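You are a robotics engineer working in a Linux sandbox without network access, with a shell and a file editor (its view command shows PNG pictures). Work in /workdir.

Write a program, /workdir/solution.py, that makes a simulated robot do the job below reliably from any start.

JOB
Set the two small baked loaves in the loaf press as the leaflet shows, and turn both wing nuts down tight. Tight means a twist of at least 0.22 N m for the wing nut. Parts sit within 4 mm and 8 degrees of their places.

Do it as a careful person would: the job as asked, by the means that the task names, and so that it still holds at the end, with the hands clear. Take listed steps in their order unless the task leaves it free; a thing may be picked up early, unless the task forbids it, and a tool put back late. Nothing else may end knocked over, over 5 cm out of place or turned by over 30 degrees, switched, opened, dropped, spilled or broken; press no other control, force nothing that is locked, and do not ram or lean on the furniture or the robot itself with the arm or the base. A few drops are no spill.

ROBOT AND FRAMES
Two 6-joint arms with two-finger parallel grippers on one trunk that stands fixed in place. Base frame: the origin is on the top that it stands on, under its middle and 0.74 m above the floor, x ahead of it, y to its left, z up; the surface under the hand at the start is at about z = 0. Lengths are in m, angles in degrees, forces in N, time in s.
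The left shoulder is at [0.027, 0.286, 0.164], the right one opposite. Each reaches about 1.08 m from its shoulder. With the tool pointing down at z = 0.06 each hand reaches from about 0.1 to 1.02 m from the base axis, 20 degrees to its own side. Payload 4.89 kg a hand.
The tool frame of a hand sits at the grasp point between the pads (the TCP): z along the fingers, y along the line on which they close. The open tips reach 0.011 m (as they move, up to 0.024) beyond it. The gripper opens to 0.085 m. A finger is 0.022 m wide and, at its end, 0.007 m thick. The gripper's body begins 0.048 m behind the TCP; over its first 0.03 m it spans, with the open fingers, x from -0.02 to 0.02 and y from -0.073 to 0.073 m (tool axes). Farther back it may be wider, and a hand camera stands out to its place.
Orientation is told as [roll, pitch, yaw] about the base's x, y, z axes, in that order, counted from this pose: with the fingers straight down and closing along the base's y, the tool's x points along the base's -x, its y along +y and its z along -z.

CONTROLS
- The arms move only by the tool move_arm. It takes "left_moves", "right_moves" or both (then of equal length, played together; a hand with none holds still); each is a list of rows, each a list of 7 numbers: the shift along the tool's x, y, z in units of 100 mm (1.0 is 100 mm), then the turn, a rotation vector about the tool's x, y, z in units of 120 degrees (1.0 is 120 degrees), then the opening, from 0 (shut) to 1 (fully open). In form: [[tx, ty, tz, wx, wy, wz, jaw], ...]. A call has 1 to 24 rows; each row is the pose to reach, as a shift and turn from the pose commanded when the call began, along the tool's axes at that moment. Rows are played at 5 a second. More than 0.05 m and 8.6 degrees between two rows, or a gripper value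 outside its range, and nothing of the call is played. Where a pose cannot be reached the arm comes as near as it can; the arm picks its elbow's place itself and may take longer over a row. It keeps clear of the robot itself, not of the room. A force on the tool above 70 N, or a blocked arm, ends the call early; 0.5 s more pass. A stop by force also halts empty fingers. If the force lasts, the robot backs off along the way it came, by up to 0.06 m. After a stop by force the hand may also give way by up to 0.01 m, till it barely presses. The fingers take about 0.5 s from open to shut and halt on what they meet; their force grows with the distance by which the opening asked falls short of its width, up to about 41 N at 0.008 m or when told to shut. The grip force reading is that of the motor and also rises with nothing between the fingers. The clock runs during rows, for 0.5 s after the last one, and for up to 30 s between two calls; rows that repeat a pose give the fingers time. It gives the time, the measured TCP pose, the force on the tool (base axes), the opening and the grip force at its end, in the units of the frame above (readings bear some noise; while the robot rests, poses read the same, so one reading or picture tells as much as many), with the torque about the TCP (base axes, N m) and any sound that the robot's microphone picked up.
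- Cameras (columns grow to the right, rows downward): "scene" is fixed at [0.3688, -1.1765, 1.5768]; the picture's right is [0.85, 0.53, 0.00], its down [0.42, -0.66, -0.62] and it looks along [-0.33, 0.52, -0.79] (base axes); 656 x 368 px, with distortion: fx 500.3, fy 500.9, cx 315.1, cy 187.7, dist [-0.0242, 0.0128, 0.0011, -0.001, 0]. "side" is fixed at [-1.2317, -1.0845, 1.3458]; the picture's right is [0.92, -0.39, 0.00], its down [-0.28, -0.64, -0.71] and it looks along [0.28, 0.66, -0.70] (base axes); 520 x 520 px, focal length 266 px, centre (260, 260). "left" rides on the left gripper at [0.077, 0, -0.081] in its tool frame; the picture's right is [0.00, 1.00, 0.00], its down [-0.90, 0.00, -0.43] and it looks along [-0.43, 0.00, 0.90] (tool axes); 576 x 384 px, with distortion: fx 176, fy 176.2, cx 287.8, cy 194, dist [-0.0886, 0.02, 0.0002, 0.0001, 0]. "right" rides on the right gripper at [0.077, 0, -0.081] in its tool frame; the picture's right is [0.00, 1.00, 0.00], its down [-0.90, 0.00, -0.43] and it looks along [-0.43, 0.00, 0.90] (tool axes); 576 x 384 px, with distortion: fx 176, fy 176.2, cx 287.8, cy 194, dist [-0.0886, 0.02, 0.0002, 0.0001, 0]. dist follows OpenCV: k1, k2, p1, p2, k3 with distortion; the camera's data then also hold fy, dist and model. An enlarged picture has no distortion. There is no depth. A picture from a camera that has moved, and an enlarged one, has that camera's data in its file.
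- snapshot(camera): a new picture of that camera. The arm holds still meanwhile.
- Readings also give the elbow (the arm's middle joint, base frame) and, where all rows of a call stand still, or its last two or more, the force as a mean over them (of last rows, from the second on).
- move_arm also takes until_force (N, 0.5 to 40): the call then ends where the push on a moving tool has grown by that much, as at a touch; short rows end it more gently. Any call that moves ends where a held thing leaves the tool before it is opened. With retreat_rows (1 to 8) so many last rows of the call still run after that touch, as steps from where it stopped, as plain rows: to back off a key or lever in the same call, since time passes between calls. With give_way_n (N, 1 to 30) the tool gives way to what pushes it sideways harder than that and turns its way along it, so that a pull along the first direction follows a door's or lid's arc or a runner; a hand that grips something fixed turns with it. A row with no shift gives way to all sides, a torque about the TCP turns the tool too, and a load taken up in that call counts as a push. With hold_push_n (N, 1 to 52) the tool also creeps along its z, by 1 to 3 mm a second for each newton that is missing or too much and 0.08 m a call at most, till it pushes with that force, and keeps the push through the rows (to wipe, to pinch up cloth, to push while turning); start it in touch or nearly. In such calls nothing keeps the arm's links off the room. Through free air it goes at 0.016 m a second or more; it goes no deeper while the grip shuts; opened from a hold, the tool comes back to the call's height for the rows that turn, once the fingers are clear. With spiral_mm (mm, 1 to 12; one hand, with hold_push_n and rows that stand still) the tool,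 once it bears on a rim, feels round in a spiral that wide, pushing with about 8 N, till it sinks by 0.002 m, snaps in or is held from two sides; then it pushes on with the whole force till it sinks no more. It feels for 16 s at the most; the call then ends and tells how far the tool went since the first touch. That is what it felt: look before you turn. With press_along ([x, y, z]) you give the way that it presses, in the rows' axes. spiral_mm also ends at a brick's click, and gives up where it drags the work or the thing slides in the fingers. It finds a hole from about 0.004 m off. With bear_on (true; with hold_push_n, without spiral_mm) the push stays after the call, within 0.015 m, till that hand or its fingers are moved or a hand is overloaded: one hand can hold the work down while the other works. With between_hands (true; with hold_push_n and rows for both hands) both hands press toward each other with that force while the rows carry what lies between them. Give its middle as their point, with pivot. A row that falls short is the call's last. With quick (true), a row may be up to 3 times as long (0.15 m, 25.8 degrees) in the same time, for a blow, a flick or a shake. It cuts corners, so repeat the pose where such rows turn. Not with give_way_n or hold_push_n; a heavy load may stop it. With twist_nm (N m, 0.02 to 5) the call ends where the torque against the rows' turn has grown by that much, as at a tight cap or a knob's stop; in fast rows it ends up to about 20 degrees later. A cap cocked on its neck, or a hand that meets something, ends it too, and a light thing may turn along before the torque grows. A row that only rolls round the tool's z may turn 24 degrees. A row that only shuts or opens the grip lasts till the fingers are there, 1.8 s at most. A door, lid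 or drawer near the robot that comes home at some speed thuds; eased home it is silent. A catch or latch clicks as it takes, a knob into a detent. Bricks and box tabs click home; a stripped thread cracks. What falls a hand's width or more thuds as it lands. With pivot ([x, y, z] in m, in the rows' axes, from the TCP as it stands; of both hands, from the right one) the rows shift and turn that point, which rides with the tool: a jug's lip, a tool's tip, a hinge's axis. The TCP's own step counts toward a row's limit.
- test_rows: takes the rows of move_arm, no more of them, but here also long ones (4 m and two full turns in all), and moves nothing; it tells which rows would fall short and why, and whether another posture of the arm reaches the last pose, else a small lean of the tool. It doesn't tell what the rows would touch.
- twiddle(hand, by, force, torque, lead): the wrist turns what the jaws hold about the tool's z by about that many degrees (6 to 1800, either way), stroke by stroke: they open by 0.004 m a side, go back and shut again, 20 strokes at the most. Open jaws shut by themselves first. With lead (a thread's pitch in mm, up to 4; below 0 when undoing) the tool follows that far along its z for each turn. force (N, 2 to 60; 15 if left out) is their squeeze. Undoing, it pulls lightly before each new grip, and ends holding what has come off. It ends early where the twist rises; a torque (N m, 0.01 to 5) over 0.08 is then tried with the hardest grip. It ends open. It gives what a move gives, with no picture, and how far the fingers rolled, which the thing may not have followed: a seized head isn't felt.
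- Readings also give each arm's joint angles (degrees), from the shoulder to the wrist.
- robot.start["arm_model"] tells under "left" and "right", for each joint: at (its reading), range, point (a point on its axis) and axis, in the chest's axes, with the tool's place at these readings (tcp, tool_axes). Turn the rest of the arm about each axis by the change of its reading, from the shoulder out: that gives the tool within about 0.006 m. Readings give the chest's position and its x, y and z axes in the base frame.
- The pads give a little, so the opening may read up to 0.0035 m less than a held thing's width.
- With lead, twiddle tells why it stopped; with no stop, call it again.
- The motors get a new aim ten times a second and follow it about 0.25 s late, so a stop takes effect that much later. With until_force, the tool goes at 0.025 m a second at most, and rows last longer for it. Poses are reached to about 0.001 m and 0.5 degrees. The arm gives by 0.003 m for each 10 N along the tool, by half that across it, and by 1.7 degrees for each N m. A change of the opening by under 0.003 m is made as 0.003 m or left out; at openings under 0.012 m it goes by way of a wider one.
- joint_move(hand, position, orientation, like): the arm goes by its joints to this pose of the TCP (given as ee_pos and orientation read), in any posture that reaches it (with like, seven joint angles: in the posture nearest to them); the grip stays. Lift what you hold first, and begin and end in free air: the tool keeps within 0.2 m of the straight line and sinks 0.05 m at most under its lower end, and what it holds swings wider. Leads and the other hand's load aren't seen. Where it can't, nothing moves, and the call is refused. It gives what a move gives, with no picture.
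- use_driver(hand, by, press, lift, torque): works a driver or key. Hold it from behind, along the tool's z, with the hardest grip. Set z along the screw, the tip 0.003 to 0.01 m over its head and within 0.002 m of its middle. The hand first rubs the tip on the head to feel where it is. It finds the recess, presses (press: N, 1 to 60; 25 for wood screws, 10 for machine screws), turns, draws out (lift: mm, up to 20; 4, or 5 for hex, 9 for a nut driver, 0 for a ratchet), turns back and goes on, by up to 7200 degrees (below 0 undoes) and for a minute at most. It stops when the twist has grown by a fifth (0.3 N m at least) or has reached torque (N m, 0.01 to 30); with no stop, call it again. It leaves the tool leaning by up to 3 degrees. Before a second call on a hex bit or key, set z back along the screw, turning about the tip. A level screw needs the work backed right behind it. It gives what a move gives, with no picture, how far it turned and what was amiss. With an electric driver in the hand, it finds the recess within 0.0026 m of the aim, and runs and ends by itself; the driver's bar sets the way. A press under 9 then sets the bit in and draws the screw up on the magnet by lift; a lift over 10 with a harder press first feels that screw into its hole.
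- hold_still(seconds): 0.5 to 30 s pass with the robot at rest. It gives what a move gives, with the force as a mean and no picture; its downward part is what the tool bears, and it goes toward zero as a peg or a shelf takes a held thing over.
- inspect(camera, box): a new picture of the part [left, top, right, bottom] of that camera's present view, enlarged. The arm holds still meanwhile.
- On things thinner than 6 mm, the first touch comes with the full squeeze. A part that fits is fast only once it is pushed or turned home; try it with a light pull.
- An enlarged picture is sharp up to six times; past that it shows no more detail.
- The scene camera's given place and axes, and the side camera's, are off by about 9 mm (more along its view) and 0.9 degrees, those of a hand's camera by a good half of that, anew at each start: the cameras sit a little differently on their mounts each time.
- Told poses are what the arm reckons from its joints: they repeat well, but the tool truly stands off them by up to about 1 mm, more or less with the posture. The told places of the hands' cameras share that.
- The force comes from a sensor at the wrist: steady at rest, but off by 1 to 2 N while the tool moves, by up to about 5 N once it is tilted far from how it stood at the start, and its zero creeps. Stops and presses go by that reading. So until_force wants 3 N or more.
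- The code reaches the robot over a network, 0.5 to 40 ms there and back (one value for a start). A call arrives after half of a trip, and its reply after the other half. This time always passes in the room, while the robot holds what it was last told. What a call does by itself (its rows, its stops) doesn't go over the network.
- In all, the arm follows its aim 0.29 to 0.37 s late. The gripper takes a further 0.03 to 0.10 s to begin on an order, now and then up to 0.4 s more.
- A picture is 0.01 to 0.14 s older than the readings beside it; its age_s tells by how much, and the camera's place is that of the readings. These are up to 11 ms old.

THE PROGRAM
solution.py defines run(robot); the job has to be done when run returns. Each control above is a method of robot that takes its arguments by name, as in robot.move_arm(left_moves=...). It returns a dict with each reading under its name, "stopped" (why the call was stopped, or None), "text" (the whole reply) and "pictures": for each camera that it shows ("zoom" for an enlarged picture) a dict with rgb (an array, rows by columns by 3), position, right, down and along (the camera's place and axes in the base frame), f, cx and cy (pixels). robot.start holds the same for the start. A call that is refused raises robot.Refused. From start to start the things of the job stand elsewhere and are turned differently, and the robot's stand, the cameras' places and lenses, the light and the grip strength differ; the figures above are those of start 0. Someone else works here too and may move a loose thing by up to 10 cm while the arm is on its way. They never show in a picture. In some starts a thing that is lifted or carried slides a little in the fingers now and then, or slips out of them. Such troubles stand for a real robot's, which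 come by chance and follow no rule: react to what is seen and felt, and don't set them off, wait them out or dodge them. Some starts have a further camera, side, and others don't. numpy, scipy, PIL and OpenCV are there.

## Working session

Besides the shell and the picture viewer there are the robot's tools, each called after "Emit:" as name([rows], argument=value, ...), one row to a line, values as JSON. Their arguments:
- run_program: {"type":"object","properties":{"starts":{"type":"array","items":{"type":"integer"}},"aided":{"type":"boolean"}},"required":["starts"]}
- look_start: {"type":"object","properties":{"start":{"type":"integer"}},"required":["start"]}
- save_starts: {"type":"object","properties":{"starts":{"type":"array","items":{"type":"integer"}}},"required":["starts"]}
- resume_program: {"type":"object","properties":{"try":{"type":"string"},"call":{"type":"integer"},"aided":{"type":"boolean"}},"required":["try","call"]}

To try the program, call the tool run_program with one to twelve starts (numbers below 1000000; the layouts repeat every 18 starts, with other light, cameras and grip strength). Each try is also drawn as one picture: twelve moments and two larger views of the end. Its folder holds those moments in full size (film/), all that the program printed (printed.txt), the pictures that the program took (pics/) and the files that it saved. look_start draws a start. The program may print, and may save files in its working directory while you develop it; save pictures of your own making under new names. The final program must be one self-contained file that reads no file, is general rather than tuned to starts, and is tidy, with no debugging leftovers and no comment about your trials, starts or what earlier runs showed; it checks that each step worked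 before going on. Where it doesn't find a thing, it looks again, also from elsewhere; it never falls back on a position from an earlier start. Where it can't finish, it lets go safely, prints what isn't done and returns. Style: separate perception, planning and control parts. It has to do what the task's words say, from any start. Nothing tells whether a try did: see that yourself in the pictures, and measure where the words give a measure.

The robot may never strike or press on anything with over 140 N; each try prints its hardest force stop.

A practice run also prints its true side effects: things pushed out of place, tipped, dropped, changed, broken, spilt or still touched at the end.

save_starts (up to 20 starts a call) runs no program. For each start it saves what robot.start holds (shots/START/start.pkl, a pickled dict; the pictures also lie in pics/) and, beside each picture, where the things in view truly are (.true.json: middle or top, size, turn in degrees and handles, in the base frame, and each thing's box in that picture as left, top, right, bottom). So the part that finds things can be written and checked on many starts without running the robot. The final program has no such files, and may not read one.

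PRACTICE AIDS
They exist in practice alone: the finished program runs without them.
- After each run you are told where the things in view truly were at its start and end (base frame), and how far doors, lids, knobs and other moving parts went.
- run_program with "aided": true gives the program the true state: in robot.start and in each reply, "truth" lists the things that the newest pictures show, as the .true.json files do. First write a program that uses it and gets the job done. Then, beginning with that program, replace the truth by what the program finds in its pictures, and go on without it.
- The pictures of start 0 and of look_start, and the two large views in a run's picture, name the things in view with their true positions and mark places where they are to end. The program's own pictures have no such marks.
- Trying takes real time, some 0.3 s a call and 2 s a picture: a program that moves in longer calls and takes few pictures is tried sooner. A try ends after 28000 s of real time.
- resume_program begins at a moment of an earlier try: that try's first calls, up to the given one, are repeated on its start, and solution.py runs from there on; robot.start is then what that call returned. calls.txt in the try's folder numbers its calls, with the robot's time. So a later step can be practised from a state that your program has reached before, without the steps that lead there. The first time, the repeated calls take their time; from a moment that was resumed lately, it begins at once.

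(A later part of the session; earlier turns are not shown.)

```bash
cd /workdir; cat src/s_arms.py src/t_mover.py; sed -n 1,150p runs/035_start142/notes.txt | cut -c1-200
```

```text
# ======================================================================================
# Control: moving the arms and taking pictures
# ======================================================================================

class Setback(Exception):
    """Something has not worked out, and may be tried again."""


class Unfinished(Exception):
    """A step of the job cannot be done."""


class Arms:
    """Both arms. Keeps the latest readings, and the poses and openings that were commanded."""
    ROWS_PER_CALL, RESUMPTIONS = 24, 6

    def __init__(self, robot):
        self.robot, self.reading = robot, robot.start
        self.aim = {hand: self.pose(hand) for hand in HANDS}
        self.opening = {hand: min(self.gap(hand), FULL_OPENING) for hand in HANDS}

    def pose(self, hand):
        rotation = Rotation.from_euler("xyz", self.reading[f"{hand}_orientation"], degrees=True).as_matrix()
        return pose(rotation, self.reading[f"{hand}_ee_pos"]) @ DOWN

    def gap(self, hand):
        return self.reading[f"{hand}_finger_gap"]

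    def squeeze(self, hand):
        return self.reading[f"{hand}_grip_force"]

    def force(self, hand):
        return np.array(self.reading[f"{hand}_contact_force"])

    def torque(self, hand):
        return np.array(self.reading[f"{hand}_ft_torque"])

    def play(self, hand, path, **options):
        """Plays a list of tool poses. Returns why it was stopped, or None.

        The robot may take a light grip for a lost one; the move then goes on.
        """
        resumptions = 0
        while path:
            calls = -(-len(path) // self.ROWS_PER_CALL)
            rows = path[:len(path) // calls]
            stopped, done = self._call(hand, rows, options), len(rows)
            if stopped:
                resumptions += 1
                if "left the tool" not in stopped or self.opening[hand] == 0 or resumptions > self.RESUMPTIONS:
                    return stopped
                aim = self.aim[hand]
                done = np.argmin([distance(T, aim) / ROW_STEP + turn_between(T, aim) / ROW_TURN for T in rows])
            path = path[done:]
        return None

    def can_play(self, hand, path):
        """Whether the robot itself expects to reach each of a few poses, one after the other."""
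        try:
            reply = self.robot.test_rows(**self._rows(hand, path))
        except self.robot.Refused:
            return True
        return "every row is in reach" in reply["text"]

    def _call(self, hand, path, options):
        try:
            self.reading = self.robot.move_arm(**self._rows(hand, path), **options)
        except self.robot.Refused as refusal:
            raise Setback(f"the robot refused a move: {refusal}") from refusal
        stopped, now = self.reading["stopped"], self.pose(hand)
        slack = 1 if "out of reach" in self.reading["text"] else 4
        if stopped and "on the row's line" in stopped:
            self.aim[hand] = nearest_on_path([self.aim[hand]] + path, now)
        elif stopped or "hold_push_n" in options:
            self.aim[hand] = now
        elif distance(now, path[-1]) > 3 * MM * slack or turn_between(now, path[-1]) > 1.5 * slack:
            self.aim[hand] = now
            raise Setback(f"the {hand} hand fell short of its aim")
        else:
            self.aim[hand] = path[-1]
        return stopped

    def _rows(self, hand, path):
        """The rows for a list of tool poses. Their turns count on past a half turn, as the wrist does."""
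        rows, turned = [], np.zeros(3)
        for T in path:
            step = inverse(self.aim[hand]) @ T
            vector = np.degrees(rotation_vector(step))
            same_turns = [vector + laps * 360 * unit(vector) for laps in (0, -1, 1)]
            turned = min(same_turns, key=lambda same: np.linalg.norm(same - turned))
            rows.append(np.r_[step[:3, 3] / 0.1, turned / 120, self.opening[hand] / FULL_OPENING].tolist())
        return {f"{hand}_moves": rows}

    def go(self, hand, target, step=0.03, **options):
        """Moves the tool straight to a pose."""
        return self.play(hand, straight(self.aim[hand], target, step), **options)

    def set_jaws(self, hand, opening):
        self.opening[hand] = float(np.clip(opening, 0, FULL_OPENING))
        return self.play(hand, [self.aim[hand]])

    def rest(self, seconds=0.5):
        self.reading = self.robot.hold_still(seconds=seconds)

    def settle(self, hand):
        """Lets a free hand come to rest, and corrects the record of its commanded pose."""
        self.rest()
        self.aim[hand] = blend(self.aim[hand], self.pose(hand), [0.4])[0]


class HandCamera:
    """The camera on one hand, with the mount that places it on the tool."""
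    SHARP_ZOOM = 6

    def __init__(self, arms, hand):
        self.arms, self.hand = arms, hand
        picture = arms.robot.start["pictures"][hand]
        self.size = np.array(picture["rgb"].shape[1::-1])
        fx, fy = picture["f"], picture.get("fy", picture["f"])
        self.lens = np.array([[fx, 0, picture["cx"]], [0, fy, picture["cy"]], [0, 0, 1]])
        self.distortion = np.array(picture.get("dist", np.zeros(5)), float)
        self.mount = inverse(arms.pose(hand)) @ pose(self._told_axes(picture), picture["position"])
        self.told_mount, self.green = self.mount, np.array(PLAIN_GREEN)

    @staticmethod
    def _told_axes(picture):
        return Rotation.from_matrix(np.array([picture["right"], picture["down"], picture["along"]]).T).as_matrix()

    def enlarge(self, middle, zoom):
        """A view of the part of the picture round a pixel."""
        half = self.size / 2 / np.clip(zoom, 1, self.SHARP_ZOOM)
        middle = np.clip(middle, half, self.size - half)
        box = np.round(np.r_[middle - half, middle + half]).astype(int).tolist()
        picture = self.arms.robot.inspect(camera=self.hand, box=box)["pictures"]["zoom"]
        tool = pose(self._told_axes(picture) @ self.told_mount[:3, :3].T, self.arms.pose(self.hand)[:3, 3])
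        return View(picture["rgb"], picture["f"], (picture["cx"] - 0.5, picture["cy"] - 0.5), tool, self.mount)

    def _pixel_box(self, points, border):
        local = transform(inverse(self.arms.pose(self.hand) @ self.mount), points)
        local[:, 2] = np.maximum(local[:, 2], 0.02)
        local[:, :2] = np.clip(local[:, :2], -2 * local[:, 2:], 2 * local[:, 2:])
        pixels = cv2.projectPoints(local, np.zeros(3), np.zeros(3), self.lens, self.distortion)[0][:, 0]
        return np.clip(pixels.min(0) - border, 0, self.size), np.clip(pixels.max(0) + border, 0, self.size)

    def look_at(self, points, tiles=1):
        """The most enlarged view that shows all the points, stitched from tiles x tiles pictures."""
        low, high = self._pixel_box(points, border=5)
        span = np.maximum(high - low, 1) / tiles
        zoom = (self.size / (span + 6 * (tiles > 1))).min()
        views = [self.enlarge(low + span * (np.array(place) + 0.5), zoom) for place in np.ndindex(tiles, tiles)]
        view = views[0] if tiles == 1 else stitched(views)
        view.green = self.green
        view.add_screen(hand_shape(round(self.arms.gap(self.hand), 3)), view.tool)
        return view


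class Mover:
    """Takes one hand at a time along planned routes, with the other one out of the way."""
    ROUTES_TRIED = 6

    def __init__(self, arms, router):
        self.arms, self.router = arms, router
        self.load = None

    def _routes(self, hand, target):
        load = self.load if self.load and self.load.hand == hand else None
        gap = max(self.arms.gap(hand), self.arms.opening[hand])
        return itertools.islice(self.router.routes(hand, self.arms.aim, target, gap, load), self.ROUTES_TRIED)

    def way(self, hand, target, onward=()):
        """A route to a pose that the robot expects to manage, as it does the poses after it; or None."""
        room = Arms.ROWS_PER_CALL - len(onward)
        return next((path for path in self._routes(hand, target)
                     if self.arms.can_play(hand, thinned(path, room) + list(onward))), None)

    def travel(self, hand, target):
        """Goes to a pose and comes to rest there."""
        path = self.way(hand, target)
        if path is None:
            raise Setback(f"the {hand} hand finds no free way")
        stopped = self.arms.play(hand, path)
        self.arms.settle(hand)
        if stopped:
            raise Setback(f"the {hand} hand was stopped on its way")

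    def park(self, hand):
        if distance(self.arms.aim[hand], PARKED[hand]) > 0.01:
            self.travel(hand, PARKED[hand])

    def rehearses(self, transfer):
        """Whether there are ways for the whole of a transfer."""
        hand, pick, place = transfer.hand, transfer.pick, transfer.place
        self.park(other(hand))
        load = Load(hand, transfer.thing, inverse(transfer.grip.tool), transfer.grip)
        lifted = {**self.arms.aim, hand: moved(pick.tool, Planner.FIRST_LIFT * EZ)}
        carries = itertools.islice(self.router.routes(hand, lifted, place.above, load.grip.width, load), 2)
        return any(self.way(hand, pick.above, [pick.tool, *thinned(carry, 12), place.tool]) for carry in carries)

    def slide(self, hand, offset, step=0.03):
        """Moves the tool straight by an offset."""
        self.arms.go(hand, moved(self.arms.aim[hand], offset), step)

    def feel(self, hand, target, force, step):
        """Moves slowly towards a pose; tells whether it met something on the way."""
        return bool(self.arms.go(hand, target, step, until_force=force))
   75 #80 SURVEYED [] [array([  3.7,  -6.8, -12.5]), array([-6.6, -1.5, 14.2])]
  111 #84 PICK base left [224.7  46.2  79.5] cost 0.0+0.1+0.1 tilt 0/0 STAGE
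  116 #88   fit refit base 0.58 seen0.69 d [ 0.1  0.4  1.  -0.2  0.1  0.1] err[-0.2  0.7  0.5] yaw-0.4 tilt0.2/0
  120 #90   feel False left [ 0.7 -0.3 -0. ] dF [ 0.3 -0.7  0.1]
  122 #92   fit refit base 0.58 seen0.42 d [-0.2 -0.3  0.6  0.1 -0.  -0. ] err[-0.4  0.3  1.1] yaw-0.4 tilt0.1/0
  122 #92   fit refit base 0.58 seen0.56 d [ 0.1  0.2  0.1  0.1 -0.1  0. ] err[-0.4  0.4  1.2] yaw-0.4 tilt0.2/0
  128 #97   held gap 66.0 N 29.7 F [  0.1   0.2 -15.4]
  130 #101   fit _measure_hold base 0.58 seen0.39 d [-0.6 -0.3  0.4 -0.4 -0.1 -0.1] err[-0.5 -0.1  1.6] yaw-0.2 tilt0.3/0
  130 #101   in hand d [-0.4 -0.6 -0.4 -0.1 -0.3  0.1]
  133 #104   fit _measure_hold base 0.57 seen0.40 d [-0.1  0.   0.1 -0.1 -0.  -0.1] err[-0.9  0.2  0.8] yaw0.2 tilt0.4/0
  133 #104   in hand d [ 0.  -0.1 -0.1 -0.  -0.1  0.1]
  136 #106   feel True left [-0.1 -0.2  3. ] dF [ 0.8 -0.3  1.3]
  140 #110   fit refit base 0.52 seen0.58 d [ 0.2  0.   1.   0.1 -0.1  0.1] err[-0.1  0.2  0.9] yaw0.4 tilt0.1/0
  146 #118   fit measure_base base 0.67 seen0.67 d [-0.3 -0.1  0.3 -0.1 -0.1 -0. ] err[-0.5  0.3  1.2] yaw0.4 tilt0.2/0
  146 #119   fit measure_host base 0.66 seen0.52 d [ 0.1 -0.1 -0.   0.  -0.   0. ] err[-0.5  0.2  1.2] yaw0.4 tilt0.2/0
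  146 #119 PICK mould left [361.9 359.9  38.7] cost 0.0+0.0+0.1 tilt 0/0 
  154 #124   fit refit mould 0.57 seen1.00 d [-0.5 -0.9  0.1  0.1  0.1  0.1] err[ 0.4 -0.  -0.2] yaw0.2 tilt0.1/0
  158 #126   feel False left [-0.3 -0.2 -0.3] dF [-0.4 -0.4 -0.1]
  159 #128   fit refit mould 0.61 seen0.82 d [-0.7 -0.5 -0.1 -0.   0.2  0.1] err[-0.2 -0.5 -0.2] yaw0.3 tilt0.2/0
  159 #128   fit refit mould 0.57 seen0.91 d [ 0.2  0.3  0.1  0.1  0.  -0.1] err[ 0.1 -0.3 -0.2] yaw0.2 tilt0.3/0
  165 #133   held gap 58.0 N 29.6 F [-0.4 -0.9 -2.2]
  174 #141   fit measure_base base 0.78 seen0.33 d [ 0.2  0.2 -0.1 -0.  -0.1 -0. ] err[-0.3  0.4  1.1] yaw0.3 tilt0.3/0
  174 #142   fit _measure_hold mould 0.54 seen0.73 d [ 0.1 -0.5 -0.2 -1.6 -1.1 -0.3] err[ 0.1 -0.3 -0.2] yaw0.1 tilt2.0/1
  174 #142   in hand d [-0.4  0.2 -1.4 -2.1 -1.9  0.9]
  177 #145   fit _measure_hold mould 0.62 seen0.71 d [-0.   0.1 -0.   0.2  0.1  0.1] err[-0.6  0.2  2.1] yaw-0.4 tilt0.1/2
  177 #145   in hand d [ 0.1 -0.1  0.   0.2  0.2 -0.1]
  180 #147   feel True left [-0.3 -0.4  6.3] dF [-0.5 -0.8  2. ]
  182 #149   feel True left [-0.  -0.3  7.7] dF [0.1 0.4 0.6]
  185 #151   feel True left [0.6 0.3 4.6] dF [0.7 0.7 1.9]
  187 #153   feel True left [ 0.7 -0.6  6.5] dF [-0.9  0.3  1.7]
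  190 #155   feel True left [-0.2  0.2  4.2] dF [0.1 0.3 1.4]
  192 #158   fit _measure_hold mould 0.61 seen0.72 d [ 0.   0.1 -0.1  0.1  0.  -0. ] err[-0.6  0.3  1.2] yaw-0.7 tilt0.2/2
  192 #158   in hand d [0.1 0.  0.1 0.  0.1 0. ]
  195 #160   feel True left [ 0.9 -0.9  4.2] dF [-0.1  0.7  2.3]
  198 #162   feel True left [ 0.7 -1.   4.1] dF [1.  0.8 1.9]
  200 #164   feel True left [0.7 0.4 4.7] dF [ 0.  -0.2  0.1]
  202 #166   feel True left [ 0.8 -0.6  6.3] dF [ 0.1 -0.3  1.8]
  205 #168   feel True left [ 0.6 -0.1  4.3] dF [0.5 1.1 1.8]
  208 #170   feel True left [ 0.6 -0.4  6.7] dF [-0.3  0.8 -0.4]
  210 #172   feel True left [ 0.2 -0.   7.4] dF [ 0.9 -0.3  2.5]
  213 #174   feel True left [1.8 0.3 4.1] dF [-0.1  0.8  1.6]
  215 #176   feel True left [0.7 0.7 4.2] dF [ 1.5 -0.5  2.6]
  218 #178   feel True left [ 1.3 -1.4  3.8] dF [ 2.9  2.2 -0.4]
  220 #180   feel True left [1.  1.4 4.1] dF [ 0.2 -1.7  1.9]
  223 #182   feel True left [ 1.2 -1.5  3.8] dF [0.2 2.4 0.9]
  225 #184   feel True left [ 0.6 -1.1  5.4] dF [ 0.6 -0.7  1.2]
  228 #186   feel True left [1. 1. 6.] dF [-0.6 -1.1  1.5]
  230 #188   feel True left [0.6 1.  4.7] dF [ 0.6 -0.8  3.2]
  233 #190   feel True left [ 1.3 -2.   3.9] dF [ 0.9  4.3 -0.3]
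  236 #192   feel True left [ 2.2 -0.6  3.7] dF [-3.3 -0.2  2.4]
  238 #194   feel True left [-0.1  0.   5.1] dF [1.7 1.5 2.7]
  240 #196   feel True left [1.7 1.3 4.7] dF [ 0.3 -3.9  0.8]
  240 #196 >>> Setback: a mould does not go into its place.
  242 #198 UNLOAD
  246 #206   fit measure_base base 0.78 seen0.26 d [ 0.2 -0.4 -0.   0.1 -0.   0.1] err[-0.4 -0.3  1.2] yaw-0.6 tilt0.2/0
  246 #207   fit _measure_hold mould 0.59 seen0.72 d [-0.  -0.1  0.3 -0.4 -0.  -0. ] err[-0.5  0.4  1.8] yaw-0.6 tilt0.7/2
  246 #207   in hand d [-0.1 -0.  -0.3 -0.1 -0.4  0. ]
  249 #210   fit _measure_hold mould 0.61 seen0.72 d [-0.  -0.1 -0.3  0.1  0.1 -0.1] err[-0.4  0.4  1.5] yaw-0.7 tilt0.2/2
  249 #210   in hand d [-0.1 -0.   0.3  0.1  0.1  0.1]
  252 #212   feel True left [ 0.4 -0.2  4.2] dF [ 0.1 -0.5  0.4]
  255 #214   feel True left [ 0.8 -1.2  4.1] dF [-0.2  2.4  0.3]
  257 #216   feel True left [ 0.7 -0.1  4.3] dF [-0.7  0.   1.4]
  260 #218   feel True left [ 1.  -0.5  6.3] dF [0.1 0.6 1.6]
  262 #220   feel True left [-0.1 -0.4  4.6] dF [ 0.3 -0.1  1. ]
  264 #223   fit _measure_hold mould 0.59 seen0.72 d [ 0.  -0.1  0.  -0.2  0.   0. ] err[-0.3  0.7  1.3] yaw-0.7 tilt0.1/2
  264 #223   in hand d [-0.   0.  -0.  -0.  -0.2 -0. ]
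  267 #225   feel True left [ 0.3 -0.1  7.1] dF [ 0.3 -0.1  2. ]
  269 #227   feel True left [ 0.2 -0.4  7.2] dF [-0.5  0.3  1.4]
  272 #229   feel True left [ 0.3 -0.1  4.7] dF [ 0.3 -0.2  0.1]
  274 #231   feel True left [ 0.5 -1.   6.3] dF [-0.7 -0.5  2.3]
  277 #233   feel True left [-0.1 -0.5  4.4] dF [0.7 0.2 2.3]
  279 #235   feel True left [ 0.7 -1.3  6.4] dF [-0.3  1.9  3. ]
  282 #237   feel True left [-0.1 -0.4  7.1] dF [ 0.7 -0.2  2. ]
  284 #239   feel True left [ 0.4 -0.4  6.2] dF [-0.3  0.7  2. ]
  287 #241   feel True left [-0.3 -0.5  4.8] dF [1.3 0.6 0. ]
  290 #243   feel True left [ 0.3 -2.   4.2] dF [-0.5  0.4  0.8]
  292 #245   feel True left [-0.1  0.2  5. ] dF [0.3 0.3 0.5]
  294 #247   feel True left [ 0.1 -2.2  6.7] dF [-1.8  1.9  0.8]
  297 #249   feel True left [ 0.  -0.7  9.1] dF [ 1.3 -0.3  1.8]
  299 #251   feel True left [ 0.1 -0.7  8.9] dF [-0.1 -0.3  1.5]
  302 #253   feel True left [-0.3 -1.   9.1] dF [0.5 0.  0.4]
  304 #255   feel True left [-0.  -0.6  7.5] dF [0.1 0.2 0.7]
  307 #257   feel True left [ 0.3 -0.7  7.8] dF [-0.2 -0.6  0.2]
  310 #259   feel True left [-0.8 -0.3  4.3] dF [1.9 1.2 2.6]
  312 #261   feel True left [0.5 0.9 4.6] dF [-0.7 -2.8  0.7]
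  312 #261 >>> Setback: a mould does not go into its place.
  314 #263 UNLOAD
  324 #269   fit _measure_hold mould 0.57 seen0.72 d [ 0.5  0.  -0.6 -1.  -0.6  0.4] err[ 1.1 -0.3  1. ] yaw-0.7 tilt1.1/2
  324 #269   in hand d [-0.1 -0.5  0.6  0.6  1.  -0.4]
  327 #272   fit _measure_hold mould 0.60 seen0.72 d [ 0.5  0.2 -0.2 -0.1 -0.7  0.1] err[1.4 0.3 1. ] yaw-0.2 tilt1.0/1
  327 #272   in hand d [-0.2 -0.5  0.2  0.7  0.1 -0.1]
  330 #274   feel True left [-0.   0.1  1.9] dF [ 0.  -0.3  1.3]
  347 #286   fit measure_base base 0.67 seen0.67 d [-0.2 -1.3  0.1 -0.  -0.   0.2] err[-0.7 -0.1  1.3] yaw-0.4 tilt0.2/0
  347 #287   fit measure_host base 0.68 seen0.52 d [ 0.  -0.1 -0.  -0.   0.   0. ] err[-0.7 -0.1  1.2] yaw-0.4 tilt0.2/0
  347 #287 PICK mould left [488.4 347.8  38.5] cost 0.0+0.0+0.1 tilt 0/0 
  355 #292   fit refit mould 0.57 seen1.00 d [-0.5  0.2 -0.1 -0.1  0.   0.2] err[ 1.   1.1 -0.5] yaw-0.3 tilt0.5/0
  359 #294   feel False left [-0.2 -0.3  0.4] dF [-0.2 -0.2  0.2]
  360 #296   fit refit mould 0.57 seen0.82 d [ 0.1 -0.2  0.   0.  -0.   0. ] err[ 1.1  0.9 -0.5] yaw-0.2 tilt0.5/0
  360 #296   fit refit mould 0.56 seen0.91 d [-0.   0.1 -0.1 -0.  -0.   0. ] err[ 1.   1.1 -0.5] yaw-0.2 tilt0.6/0
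  367 #301   held gap 58.0 N 28.9 F [ 0.4 -0.1 -2.5]
  377 #309   fit measure_base base 0.79 seen0.33 d [-0.2  0.  -0.   0.  -0.  -0. ] err[-0.9 -0.2  1.2] yaw-0.4 tilt0.3/0
  377 #310   fit _measure_hold mould 0.54 seen0.72 d [-0.2 -0.1  0.4 -1.3 -0.8 -0.6] err[-0.9 -0.1  0.2] yaw0.1 tilt1.7/1
  377 #310   in hand d [-0.1 -0.2 -0.4 -0.9 -1.2  0.6]
  380 #313   fit _measure_hold mould 0.57 seen0.73 d [-0.2 -0.   0.1 -0.   0.4  0.3] err[-0.7  0.2  0.4] yaw-0.1 tilt0.4/1
  380 #313   in hand d [-0.1 -0.2 -0.1  0.4 -0.1 -0.3]
  383 #315   feel True left [ 0.4 -0.4  1.7] dF [-0.2 -0.8  1.1]
  387 #319   fit finds_seated mould 0.69 seen0.93 d [ 1.   0.7 -0.3  0.9 -0.4 -0.2] err[-0.1  0.6  0.4] yaw0.4 tilt1.0/0
  387 #319   likeness 1.00
  391 #327   fit measure_base base 0.64 seen0.33 d [ 0.   0.1 -0.   0.1  0.   0. ] err[-0.6 -0.1  1.2] yaw-0.4 tilt0.2/0
  391 #328   fit measure_host base 0.66 seen0.29 d [ 0.  -0.   0.   0.1 -0.  -0. ] err[-0.6 -0.3  1.2] yaw-0.4 tilt0.2/0
  391 #328 PICK mould left [321.  286.4  39. ] cost 0.0+0.0+0.2 tilt 0/0 
  400 #333   fit refit mould 0.57 seen1.00 d [-0.4 -0.2 -0.2 -0.2 -0.1  0.3] err[ 0.6  0.3 -0.2] yaw0.1 tilt0.1/0
  404 #335   feel False left [ 0.4  0.  -0.3] dF [-0.4  0.4  0.3]
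  405 #337   fit refit mould 0.59 seen0.82 d [ 0.6 -0.1  0.   0.  -0.1 -0.1] err[ 1.2  0.3 -0.1] yaw0.0 tilt0.0/0
  405 #337   fit refit mould 0.56 seen0.91 d [-0.2  0.1 -0.2 -0.1 -0.   0.2] err[ 1.   0.4 -0.3] yaw0.2 tilt0.2/0
  412 #342   held gap 58.0 N 29.6 F [ 0.5 -0.2 -2.4]
  422 #350   fit measure_base base 0.76 seen0.08 d [ 0.2  0.3 -0.  -0.   0.  -0. ] err[-0.4  0.1  1.2] yaw-0.4 tilt0.2/0
  422 #351   fit _measure_hold mould 0.54 seen0.73 d [ 0.5  0.1  0.2 -1.5 -1.7 -0.6] err[0.1 0.1 0.2] yaw-0.1 tilt2.5/0
  422 #351   in hand d [ 0.2  0.4 -0.2 -1.9 -1.3  0.6]
  425 #354   fit _measure_hold mould 0.54 seen0.72 d [ 0.2  0.   0.6 -0.1 -0.3  0.1] err[-0.3  0.3  1. ] yaw-0.2 tilt0.7/2
  425 #354   in hand d [ 0.1  0.1 -0.6 -0.4 -0.1 -0.1]
  427 #356   feel True left [ 0.1 -0.1  6.7] dF [0.2 0.  0.9]
  430 #358   feel True left [ 0.1 -0.   6.8] dF [-0.2  0.   1.4]
  432 #360   feel True left [0.2 0.4 5.4] dF [ 0.3 -0.4  2.3]
  435 #362   feel True left [0.7 0.4 6.7] dF [0.1 0.4 1.4]
  437 #364   feel True left [ 0.5 -0.2  4.1] dF [0.  0.  0.1]
  440 #367   fit _measure_hold mould 0.58 seen0.72 d [ 0.  -0.   0.3 -0.2 -0.1 -0.2] err[-0.6  0.6  1.4] yaw-0.8 tilt0.3/2
  440 #367   in hand d [-0.   0.  -0.3 -0.2 -0.2  0.2]
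  443 #369   feel True left [-0.1 -0.3  5.7] dF [0.3 0.6 2.4]
  445 #371   feel True left [0.2 0.  7. ] dF [-0.1  0.4  0.1]
  448 #373   feel True left [ 0.7 -0.1  4.9] dF [ 0.3 -0.2  0.1]
  450 #375   feel True left [ 1.1 -0.1  5.9] dF [-0.1 -0.1  1.8]
  452 #377   feel True left [0.2 0.  4.4] dF [-0.3 -0.3  2.3]
  455 #379   feel True left [ 0.7 -0.7  6.1] dF [-1.8  4.   2.7]
  457 #381   feel True left [ 0.5 -0.2  7. ] dF [-0.6 -0.4  1.5]
  460 #383   feel True left [0.9 0.8 7.3] dF [0.2 0.1 0.7]
  462 #385   feel True left [ 1.2 -0.2  9.3] dF [ 0.2 -0.8  2.1]
  465 #387   feel True left [0.9 0.1 6.7] dF [0.1 1.  1.3]
  467 #389   feel True left [0.8 0.4 9.3] dF [ 0.3 -0.3  1.1]
  470 #391   feel True left [0.8 0.6 7.2] dF [-0.1  0.   1.6]
  472 #393   feel True left [0.5 0.4 7.1] dF [0.1 0.  1.9]
  475 #395   feel True left [0.8 1.3 7.1] dF [0.8 0.2 1.6]
  477 #397   feel True left [1.1 0.2 9.1] dF [ 0.6 -0.4  0.5]
  480 #399   feel True left [0.2 1.  7. ] dF [0.2 0.4 2.5]
  482 #401   feel True left [0.6 0.6 7.1] dF [-0.4 -0.7  1.3]
  484 #403   feel True left [-0.3  0.8  7. ] dF [1.8 0.2 1.9]
  487 #405   feel True left [0.3 2.3 8.1] dF [-0.6 -1.5  0.3]
  487 #405 >>> Setback: a mould does not go into its place.
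  489 #407 UNLOAD
  493 #415   fit measure_base base 0.73 seen0.08 d [ 0.3  2.6 -0.1 -0.   0.  -0. ] err[-0.3  2.4  1.2] yaw-0.4 tilt0.2/0
```

```bash
cd /workdir; cat src/l_grips.py src/x_job.py
```

```text
# ======================================================================================
# Planning: how each part is held, and where it belongs
# ======================================================================================

def finger_reach(gap):
    """How far the finger tips stand beyond the TCP at an opening."""
    return np.sqrt(0.0575 ** 2 - (gap / 2 - 0.0057) ** 2) - 0.033


@dataclass
class Grip:
    tool: np.ndarray  # the pose of the tool in the part's frame
    width: float      # the opening while it holds the part
    cost: float = 0.0
    give: float = 0.0     # how far a soft part is then squeezed
    fallen: float = None  # for a grip whose finger tips graze the floor: the tilt of the part that it suits
    least_squeeze: float = -np.inf  # the grip force without which it does not bear the part

    def opening(self, spare):
        """The opening at which the fingers clear the part by so much."""
        return min(self.width + self.give + spare, FULL_OPENING)

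    @property
    def awkwardness(self):
        return self.cost + angle(self.tool[:3, 2], -EZ) / 20

    @property
    def lowest(self):
        """The height of the shut finger tips' lowest corner in the part's frame."""
        reach = finger_reach(self.width)
        corners = [(x, y * self.width, reach) for x in (-11 * MM, 11 * MM) for y in (-0.5, 0.5)]
        return transform(self.tool, corners)[:, 2].min()


def grips(width, height, inset, leans, across=(90,), along=0, aside=0, cost=0.0, give=0):
    """Grips whose finger tips reach an inset past a point of the part, with the camera on either side.

    The jaws close at the angles `across` to the part's length, and the tool leans about that line.
    """
    tips = shift(z=inset * MM - finger_reach(width * MM))
    point = shift(along * MM, aside * MM, height * MM)
    return [Grip(point @ turn(EZ, way - 90) @ turn(EY, lean) @ DOWN @ turn(EZ, side) @ tips,
                 width * MM, cost + 0.3 * (side > 0 and lean > 0), give * MM)
            for way in across for lean in leans for side in (0, 180)]


def grazing_grips(tilt, height, lean, cost):
    """Tip-to-tip grips of a fallen wing nut, which reach down to the floor because a wing's tip lies on it.

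    The nut is widest at the given height over the floor; that place comes near the fingers' lowest corners.
    """
    tip = turn(EX, tilt)
    corner = transform(tip, 16.8 * MM * EZ) - MM * np.array([0, max(11 - lean / 2.4, 4.5), height])
    level = shift(*corner) @ turn(EX, lean) @ shift(y=11 * MM) @ turn(EX, -lean)
    return [replace(grip, tool=inverse(tip) @ level @ grip.tool, fallen=tilt)
            for grip in grips(42, 0, 0, [lean], across=(0,), cost=cost)]


def endwise_grips(tilt):
    """Rough grips of a fallen wing nut across its wings, for getting it out of a narrow place."""
    tip = turn(EX, tilt)
    points = transform(tip, NUT.skin)
    middle = shift(0, (points[:, 1].min() + points[:, 1].max()) / 2, points[:, 2].min())
    return [replace(grip, tool=inverse(tip) @ middle @ grip.tool, fallen=tilt)
            for grip in grips(17, 2.5, 0, [0, 25], cost=8.0)]


GRIPS = {
    "base": [replace(grip, least_squeeze=28) for grip in grips(66, 20, 1.7, [0])],
    "mould": (grips(58, 43, 10, [0, 15, 30]) + grips(58, 43, 10, [0, 15, 30], along=20, cost=0.6)
              + grips(58, 36, 8, [45, 55], along=27, cost=3.0)                      # standing on its end
              + grips(58, 18, 8, [125, 135], along=27, cost=3.0)                    # upside down
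              + grips(2.5, 38, 0, [45], across=(0,), along=44.5, aside=10, cost=3.0)  # on its side: by an end wall
              + grips(2.5, 38, 0, [45], across=(0,), along=-44.5, aside=10, cost=3.0)),
    "loaf": (grips(73, 33, 8, [0, 30, 36, 42, 50], across=(0,), give=9)
             + grips(41, 33, 8, [0, 15, 30], cost=4.0, give=7)
             + grips(41, 30, 8, [45], along=25, cost=4.0, give=7)),                   # standing on its end
    "plate": (grips(16, 22, 8, [0, 20, 35]) + grips(16, 22, 8, [0, 20, 35], across=(0, 30, 60, 120, 150), cost=0.3)
              + grips(83, 4, 0, [80, 90, 100], across=(0,), cost=4.0)                 # on its knob: by its edges
              + grips(49, 4, 5, [95, 105, 115, 165], along=18, cost=3.0)),
    "spacer": (grips(32, 20, 8, [0, 15, 30, 45, 60, 75, 90])
               + [replace(grip, tool=shift(z=15 * MM) @ turn(EX, 90) @ grip.tool)     # lying: by its ends
                  for grip in grips(30, 0, 6, [0], cost=3.0)]),
    "bar": (grips(32, 8, 5, [0], along=-20)[:1] + grips(32, 8, 5, [0, 15, 30], cost=1.0)
            + grips(32, 8, 5, [0], along=45, cost=2.0) + grips(32, 8, 5, [0], along=-45, cost=2.0)),
    "washer": grips(24, 2, 4.5, [0]) + grips(24, 2, 1.7, [0], cost=1.0) + grips(24, 2, 3.5, [15], cost=1.0),
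    "wing nut": (grips(42, 16.8, 10.8, [0], across=(0,)) + grips(42, 16.8, 8, [20, 35], across=(0,))
                 + grazing_grips(90, 8.5, 0, 0.0) + grazing_grips(90, 8.5, 12, 3.0)
                 + grazing_grips(124, 4.2, 20, 0.0) + grazing_grips(124, 4.2, 34, 1.5)
                 + endwise_grips(90) + endwise_grips(124)),
}
POST_GRIPS = grips(15, 88, 12, [0, 25, -25, -45], along=STUD_X)
SCREWING_GRIP = GRIPS["wing nut"][0]           # by the tips of the wings
FORK_GRIP = grips(21, 16.8, 6.7, [0])[0]       # loosely astride the wings, which then bear on the fingers' edges


@dataclass(eq=False)
class Seat:
    """The place of a part on the part that carries it. Heights count up from that place."""
    kind: Kind
    host: Thing
    offset: np.ndarray
    entry: float                    # the height at which the part first meets its guide
    release: float = 0.0            # the height at which it is let go
    finger_floor: float = -np.inf   # the height below which the finger tips find no room
    firm: bool = True               # whether it may be pressed into place
    hidden: bool = False            # whether the held part hides it from the hand's camera
    any_turn: bool = False          # whether the part's turn about its own z is of no matter
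    ways: np.ndarray = None         # its allowed poses there, if not the upright ones
    thing: Thing = None             # the part that has been put there

    @property
    def pose(self):
        return self.offset if self.host is None else self.host.pose @ self.offset

    @property
    def variants(self):
        """All the poses, in the seat's frame, in which the part is rightly placed."""
        if self.ways is not None:
            return self.ways
        if self.any_turn and not self.kind.is_round:
            return np.array([turn(EZ, yaw) for yaw in range(0, 360, 15)])
        return self.kind.symmetries

    def holds(self, T):
        """Whether a part with this pose sits in the seat."""
        return any(distance(T, right) < 3 * MM and turn_between(T, right) < 10 for right in self.pose @ self.variants)

    def book(self, thing):
        self.thing, thing.placed = thing, True

    def release_height(self, grip):
        return max(self.release, self.finger_floor - grip.lowest)

    def tool(self, variant, grip, height):
        """The pose of a tool that holds the part at a height over the seat."""
        return self.pose @ shift(z=height) @ variant @ grip.tool


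def mould_seat(base, side):
    return Seat(MOULD, base, shift(side * SEAT_X * MM, 0, SEAT_Z * MM), entry=4 * MM, hidden=True)


def loaf_seat(mould):
    return Seat(LOAF, mould, shift(z=4 * MM), entry=50 * MM, finger_floor=52 * MM, firm=False)


def plate_seat(mould):
    return Seat(PLATE, mould, shift(z=44 * MM), entry=10 * MM, release=1.5 * MM, firm=False)


def spacer_seat(plate):
    return Seat(SPACER, plate, shift(z=8 * MM), entry=21 * MM, release=2.5 * MM, firm=False, any_turn=True)


def bar_seat(base):
    return Seat(BAR, base, shift(z=SHOULDER_Z * MM), entry=(STUD_TOP_Z - SHOULDER_Z) * MM)


def washer_seat(base, side):
    return Seat(WASHER, base, shift(side * STUD_X * MM, 0, 114 * MM), entry=(STUD_TOP_Z - 114) * MM,
                finger_floor=1.5 * MM, any_turn=True)


def nut_seat(base, side):
    """Where a wing nut rests on the first thread of a stud, before it is turned."""
    return Seat(NUT, base, shift(side * STUD_X * MM, 0, 125 * MM), entry=(STUD_TOP_Z - 125) * MM,
                release=1.5 * MM, any_turn=True)


# ======================================================================================
# The job
# ======================================================================================

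Step = collections.namedtuple("Step", "name is_done work")


class Job:
    """Works on the first of the leaflet's steps that is not done, and sets things in order after each setback."""
    ROUNDS = 24

    def __init__(self, robot):
        start = robot.start
        chest = pose(np.array(start["chest axes"]).T, start["chest position"])
        kinematics = {hand: Kinematics(start["arm_model"][hand], chest) for hand in HANDS}
        self.arms = Arms(robot)
        feet, hands = [arm.points[0] for arm in kinematics.values()], [self.arms.pose(hand)[:3, 3] for hand in HANDS]
        self.scene = Scene(feet, hands)
        self.planner = Planner(Router(kinematics, self.scene))
        self.mover = Mover(self.arms, self.planner.router)
        self.surveyor = Surveyor(self.mover, {hand: HandCamera(self.arms, hand) for hand in HANDS}, self.scene)
        self.handler = Handler(self.mover, self.surveyor, self.planner)
        self.doubts = collections.Counter()  # how often each part has been gone for with each hand and grip
        self.steps = self._steps()

    def _steps(self):
        base, moulds, plates, sides = self.scene.base, self.scene.of_kind(MOULD), self.scene.of_kind(PLATE), (-1, 1)
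        nuts = [Screwing(self.handler, nut_seat(base, side)) for side in sides]
        return [
            Step("finding the parts", lambda: self.surveyor.calibrated, self.surveyor.survey),
            Step("setting the base level", lambda: base.placed, self._steady_base),
            self._filling("the moulds", [mould_seat(base, side) for side in sides]),
            self._filling("the loaves", [loaf_seat(mould) for mould in moulds]),
            self._filling("the pressing plates", [plate_seat(mould) for mould in moulds]),
            self._filling("the spacers", [spacer_seat(plate) for plate in plates]),
            self._filling("the bar", [bar_seat(base)]),
            self._filling("the washers", [washer_seat(base, side) for side in sides]),
            self._filling("the wing nuts", [nut.seat for nut in nuts]),
            Step("running the wing nuts down", lambda: all(nut.seated for nut in nuts),
                 lambda: next(nut for nut in nuts if not nut.seated).run_down()),
            Step("tightening the wing nuts", lambda: all(nut.tight for nut in nuts),
                 lambda: next(nut for nut in nuts if not nut.tight).tighten()),
        ]

    def _filling(self, name, seats):
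        return Step(name, lambda: all(seat.thing for seat in seats),
                    lambda: self._fill_one([seat for seat in seats if not seat.thing]))

    def undone(self):
        return [step for step in self.steps if not step.is_done()]

    def work(self):
        rounds, setbacks, shaken = collections.Counter(), collections.Counter(), False
        while self.undone():
            step = self.undone()[0]
            rounds[step.name] += 1
            if rounds[step.name] > self.ROUNDS:
                raise Unfinished("it has been tried too often")
            try:
                if shaken:
                    self._recover(look_round=setbacks[step.name] % 3 == 0)
                    shaken = False
                if not step.is_done():
                    step.work()
            except (Setback, ArithmeticError, LookupError, ValueError) as setback:
                setbacks[step.name], shaken = setbacks[step.name] + 1, True
                print(f"Setback: {setback}.")

    def _recover(self, look_round):
        self.handler.withdraw()
        if self.surveyor.calibrated:
            if self.scene.base.lost:
                self.surveyor.search(self.scene.base)
            if self.mover.load:
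                self.handler.unload()
            if look_round:
                self.surveyor.refresh()

    def _cost(self, plan):
        """The cost of a transfer or a drag, raised for trying the same again and for changing hands."""
        doubts = self.doubts[plan.thing, plan.hand, id(plan.grip)]
        return plan.cost + 0.5 * doubts + 0.2 * (plan.hand != self.handler.hand)

    def _note_try(self, plan):
        self.doubts[plan.thing, plan.hand, id(plan.grip)] += 1

    def _tries(self, thing):
        return sum(count for (tried, *_), count in self.doubts.items() if tried is thing)

    def _carry_out(self, transfers):
        """Carries out the first of the transfers for which there are ways. Tells whether there was one."""
        transfer = next(filter(self.mover.rehearses, transfers), None)
        if transfer:
            self._note_try(transfer)
            if transfer.seat.hidden:
                self.handler.preview(transfer)
            self.handler.pick(transfer)
            self.handler.place(transfer.seat, transfer.grip, transfer.place)
        return transfer is not None

    def _steady_base(self):
        """Brings a base that overhangs the board onto it: at first as a whole, or else end by end."""
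        base = self.scene.base
        if base.lost:
            self.surveyor.search(base)
        tries = self._tries(base)
        if tries < 8 and not self.planner.is_steady(base.pose):
            for seat in self.planner.level_places(base)[:1]:
                self._make_room(seat.pose @ seat.variants[0])
            places = self.planner.level_places(base)
            ways = (self._drag_base, self._lift_base) if tries else (self._lift_base, self._drag_base)
            if any(way(base, places) for way in ways):
                return
        self._make_room(base.pose)
        base.placed = True

    def _lift_base(self, base, places):
        lifted = self._carry_out(itertools.islice(self.planner.lifts(base, places), Planner.CHOICES))
        if lifted:
            self.handler.refit(base)
        return lifted

    def _drag_base(self, base, places):
        for drag in itertools.islice(self.planner.drags(base, places, self._cost), 2 * Planner.CHOICES):
            self.mover.park(other(drag.hand))
            if self.mover.way(drag.hand, drag.pick.above, [drag.pick.tool, *thinned(drag.tools, 10)]):
                self._note_try(drag)
                self.handler.drag(drag)
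                return True
        return False

    def _make_room(self, place):
        """Stands aside the wing nuts that lie so close to the base's place that the filled press would hem them in."""
        slab, standing = BASE.solids[0].at(place), [rest for rest in NUT.landings if rest.tilt < 45]
        for nut in self.scene.of_kind(NUT):
            if nut.pose is None or self._tries(nut) > 3:
                continue
            if nut.lost:
                self.surveyor.search(nut)
            if nut.pose[2, 2] < 0.7 and slab.distances(nut.middle[None])[0] < 0.07:
                self._carry_out(self.planner.removals(nut, standing, [slab]))

    def _fill_one(self, seats):
        """Brings a part on towards one of the empty seats."""
        loose = [thing for thing in self.scene.of_kind(seats[0].kind) if not thing.placed]
        for thing in loose:
            if thing.lost and self._turns_up_seated(thing, seats):
                return
        if not self._carry_out(self.planner.choices([thing for thing in loose if not thing.lost], seats, self._cost)):
            for thing in loose:
                self.scene.lose(thing)
            raise Setback(f"no hand can take a {loose[0].kind.name} where it lies")

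    def _turns_up_seated(self, thing, seats):
        """Looks for a lost part, and tells whether it has ended in one of the seats."""
        reach = np.inf if thing in self.surveyor.missed else 0.04
        near = [seat for seat in seats
                if thing.pose is not None and np.hypot(*(seat.pose[:3, 3] - thing.middle)[:2]) < reach]
        if not any(self.handler.look_into(seat, thing) for seat in near):
            self.surveyor.search(thing)
            for seat in seats:
                if seat.holds(thing.pose):
                    seat.book(thing)
        return thing.placed

    def _empty_hand(self):
        if self.mover.load:
            self.mover.load.transfer = None
            self.handler.unload()

    def clear_hands(self):
        """Puts down whatever is held, and takes both hands up out of the way."""
        withdraw = self.handler.withdraw
        parkings = [functools.partial(self.mover.park, hand) for hand in HANDS]
        for action in (withdraw, self._empty_hand, withdraw, *parkings):
            try:
                action()
            except Setback as setback:
                print(f"While clearing the hands: {setback}.")


def run(robot):
    job = Job(robot)
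    try:
        job.work()
        print("The loaves are in the press, and both wing nuts are tight.")
    except Unfinished as reason:
        print(f"Not done, because {reason}: {', '.join(step.name for step in job.undone())}.")
    finally:
        job.clear_hands()
```

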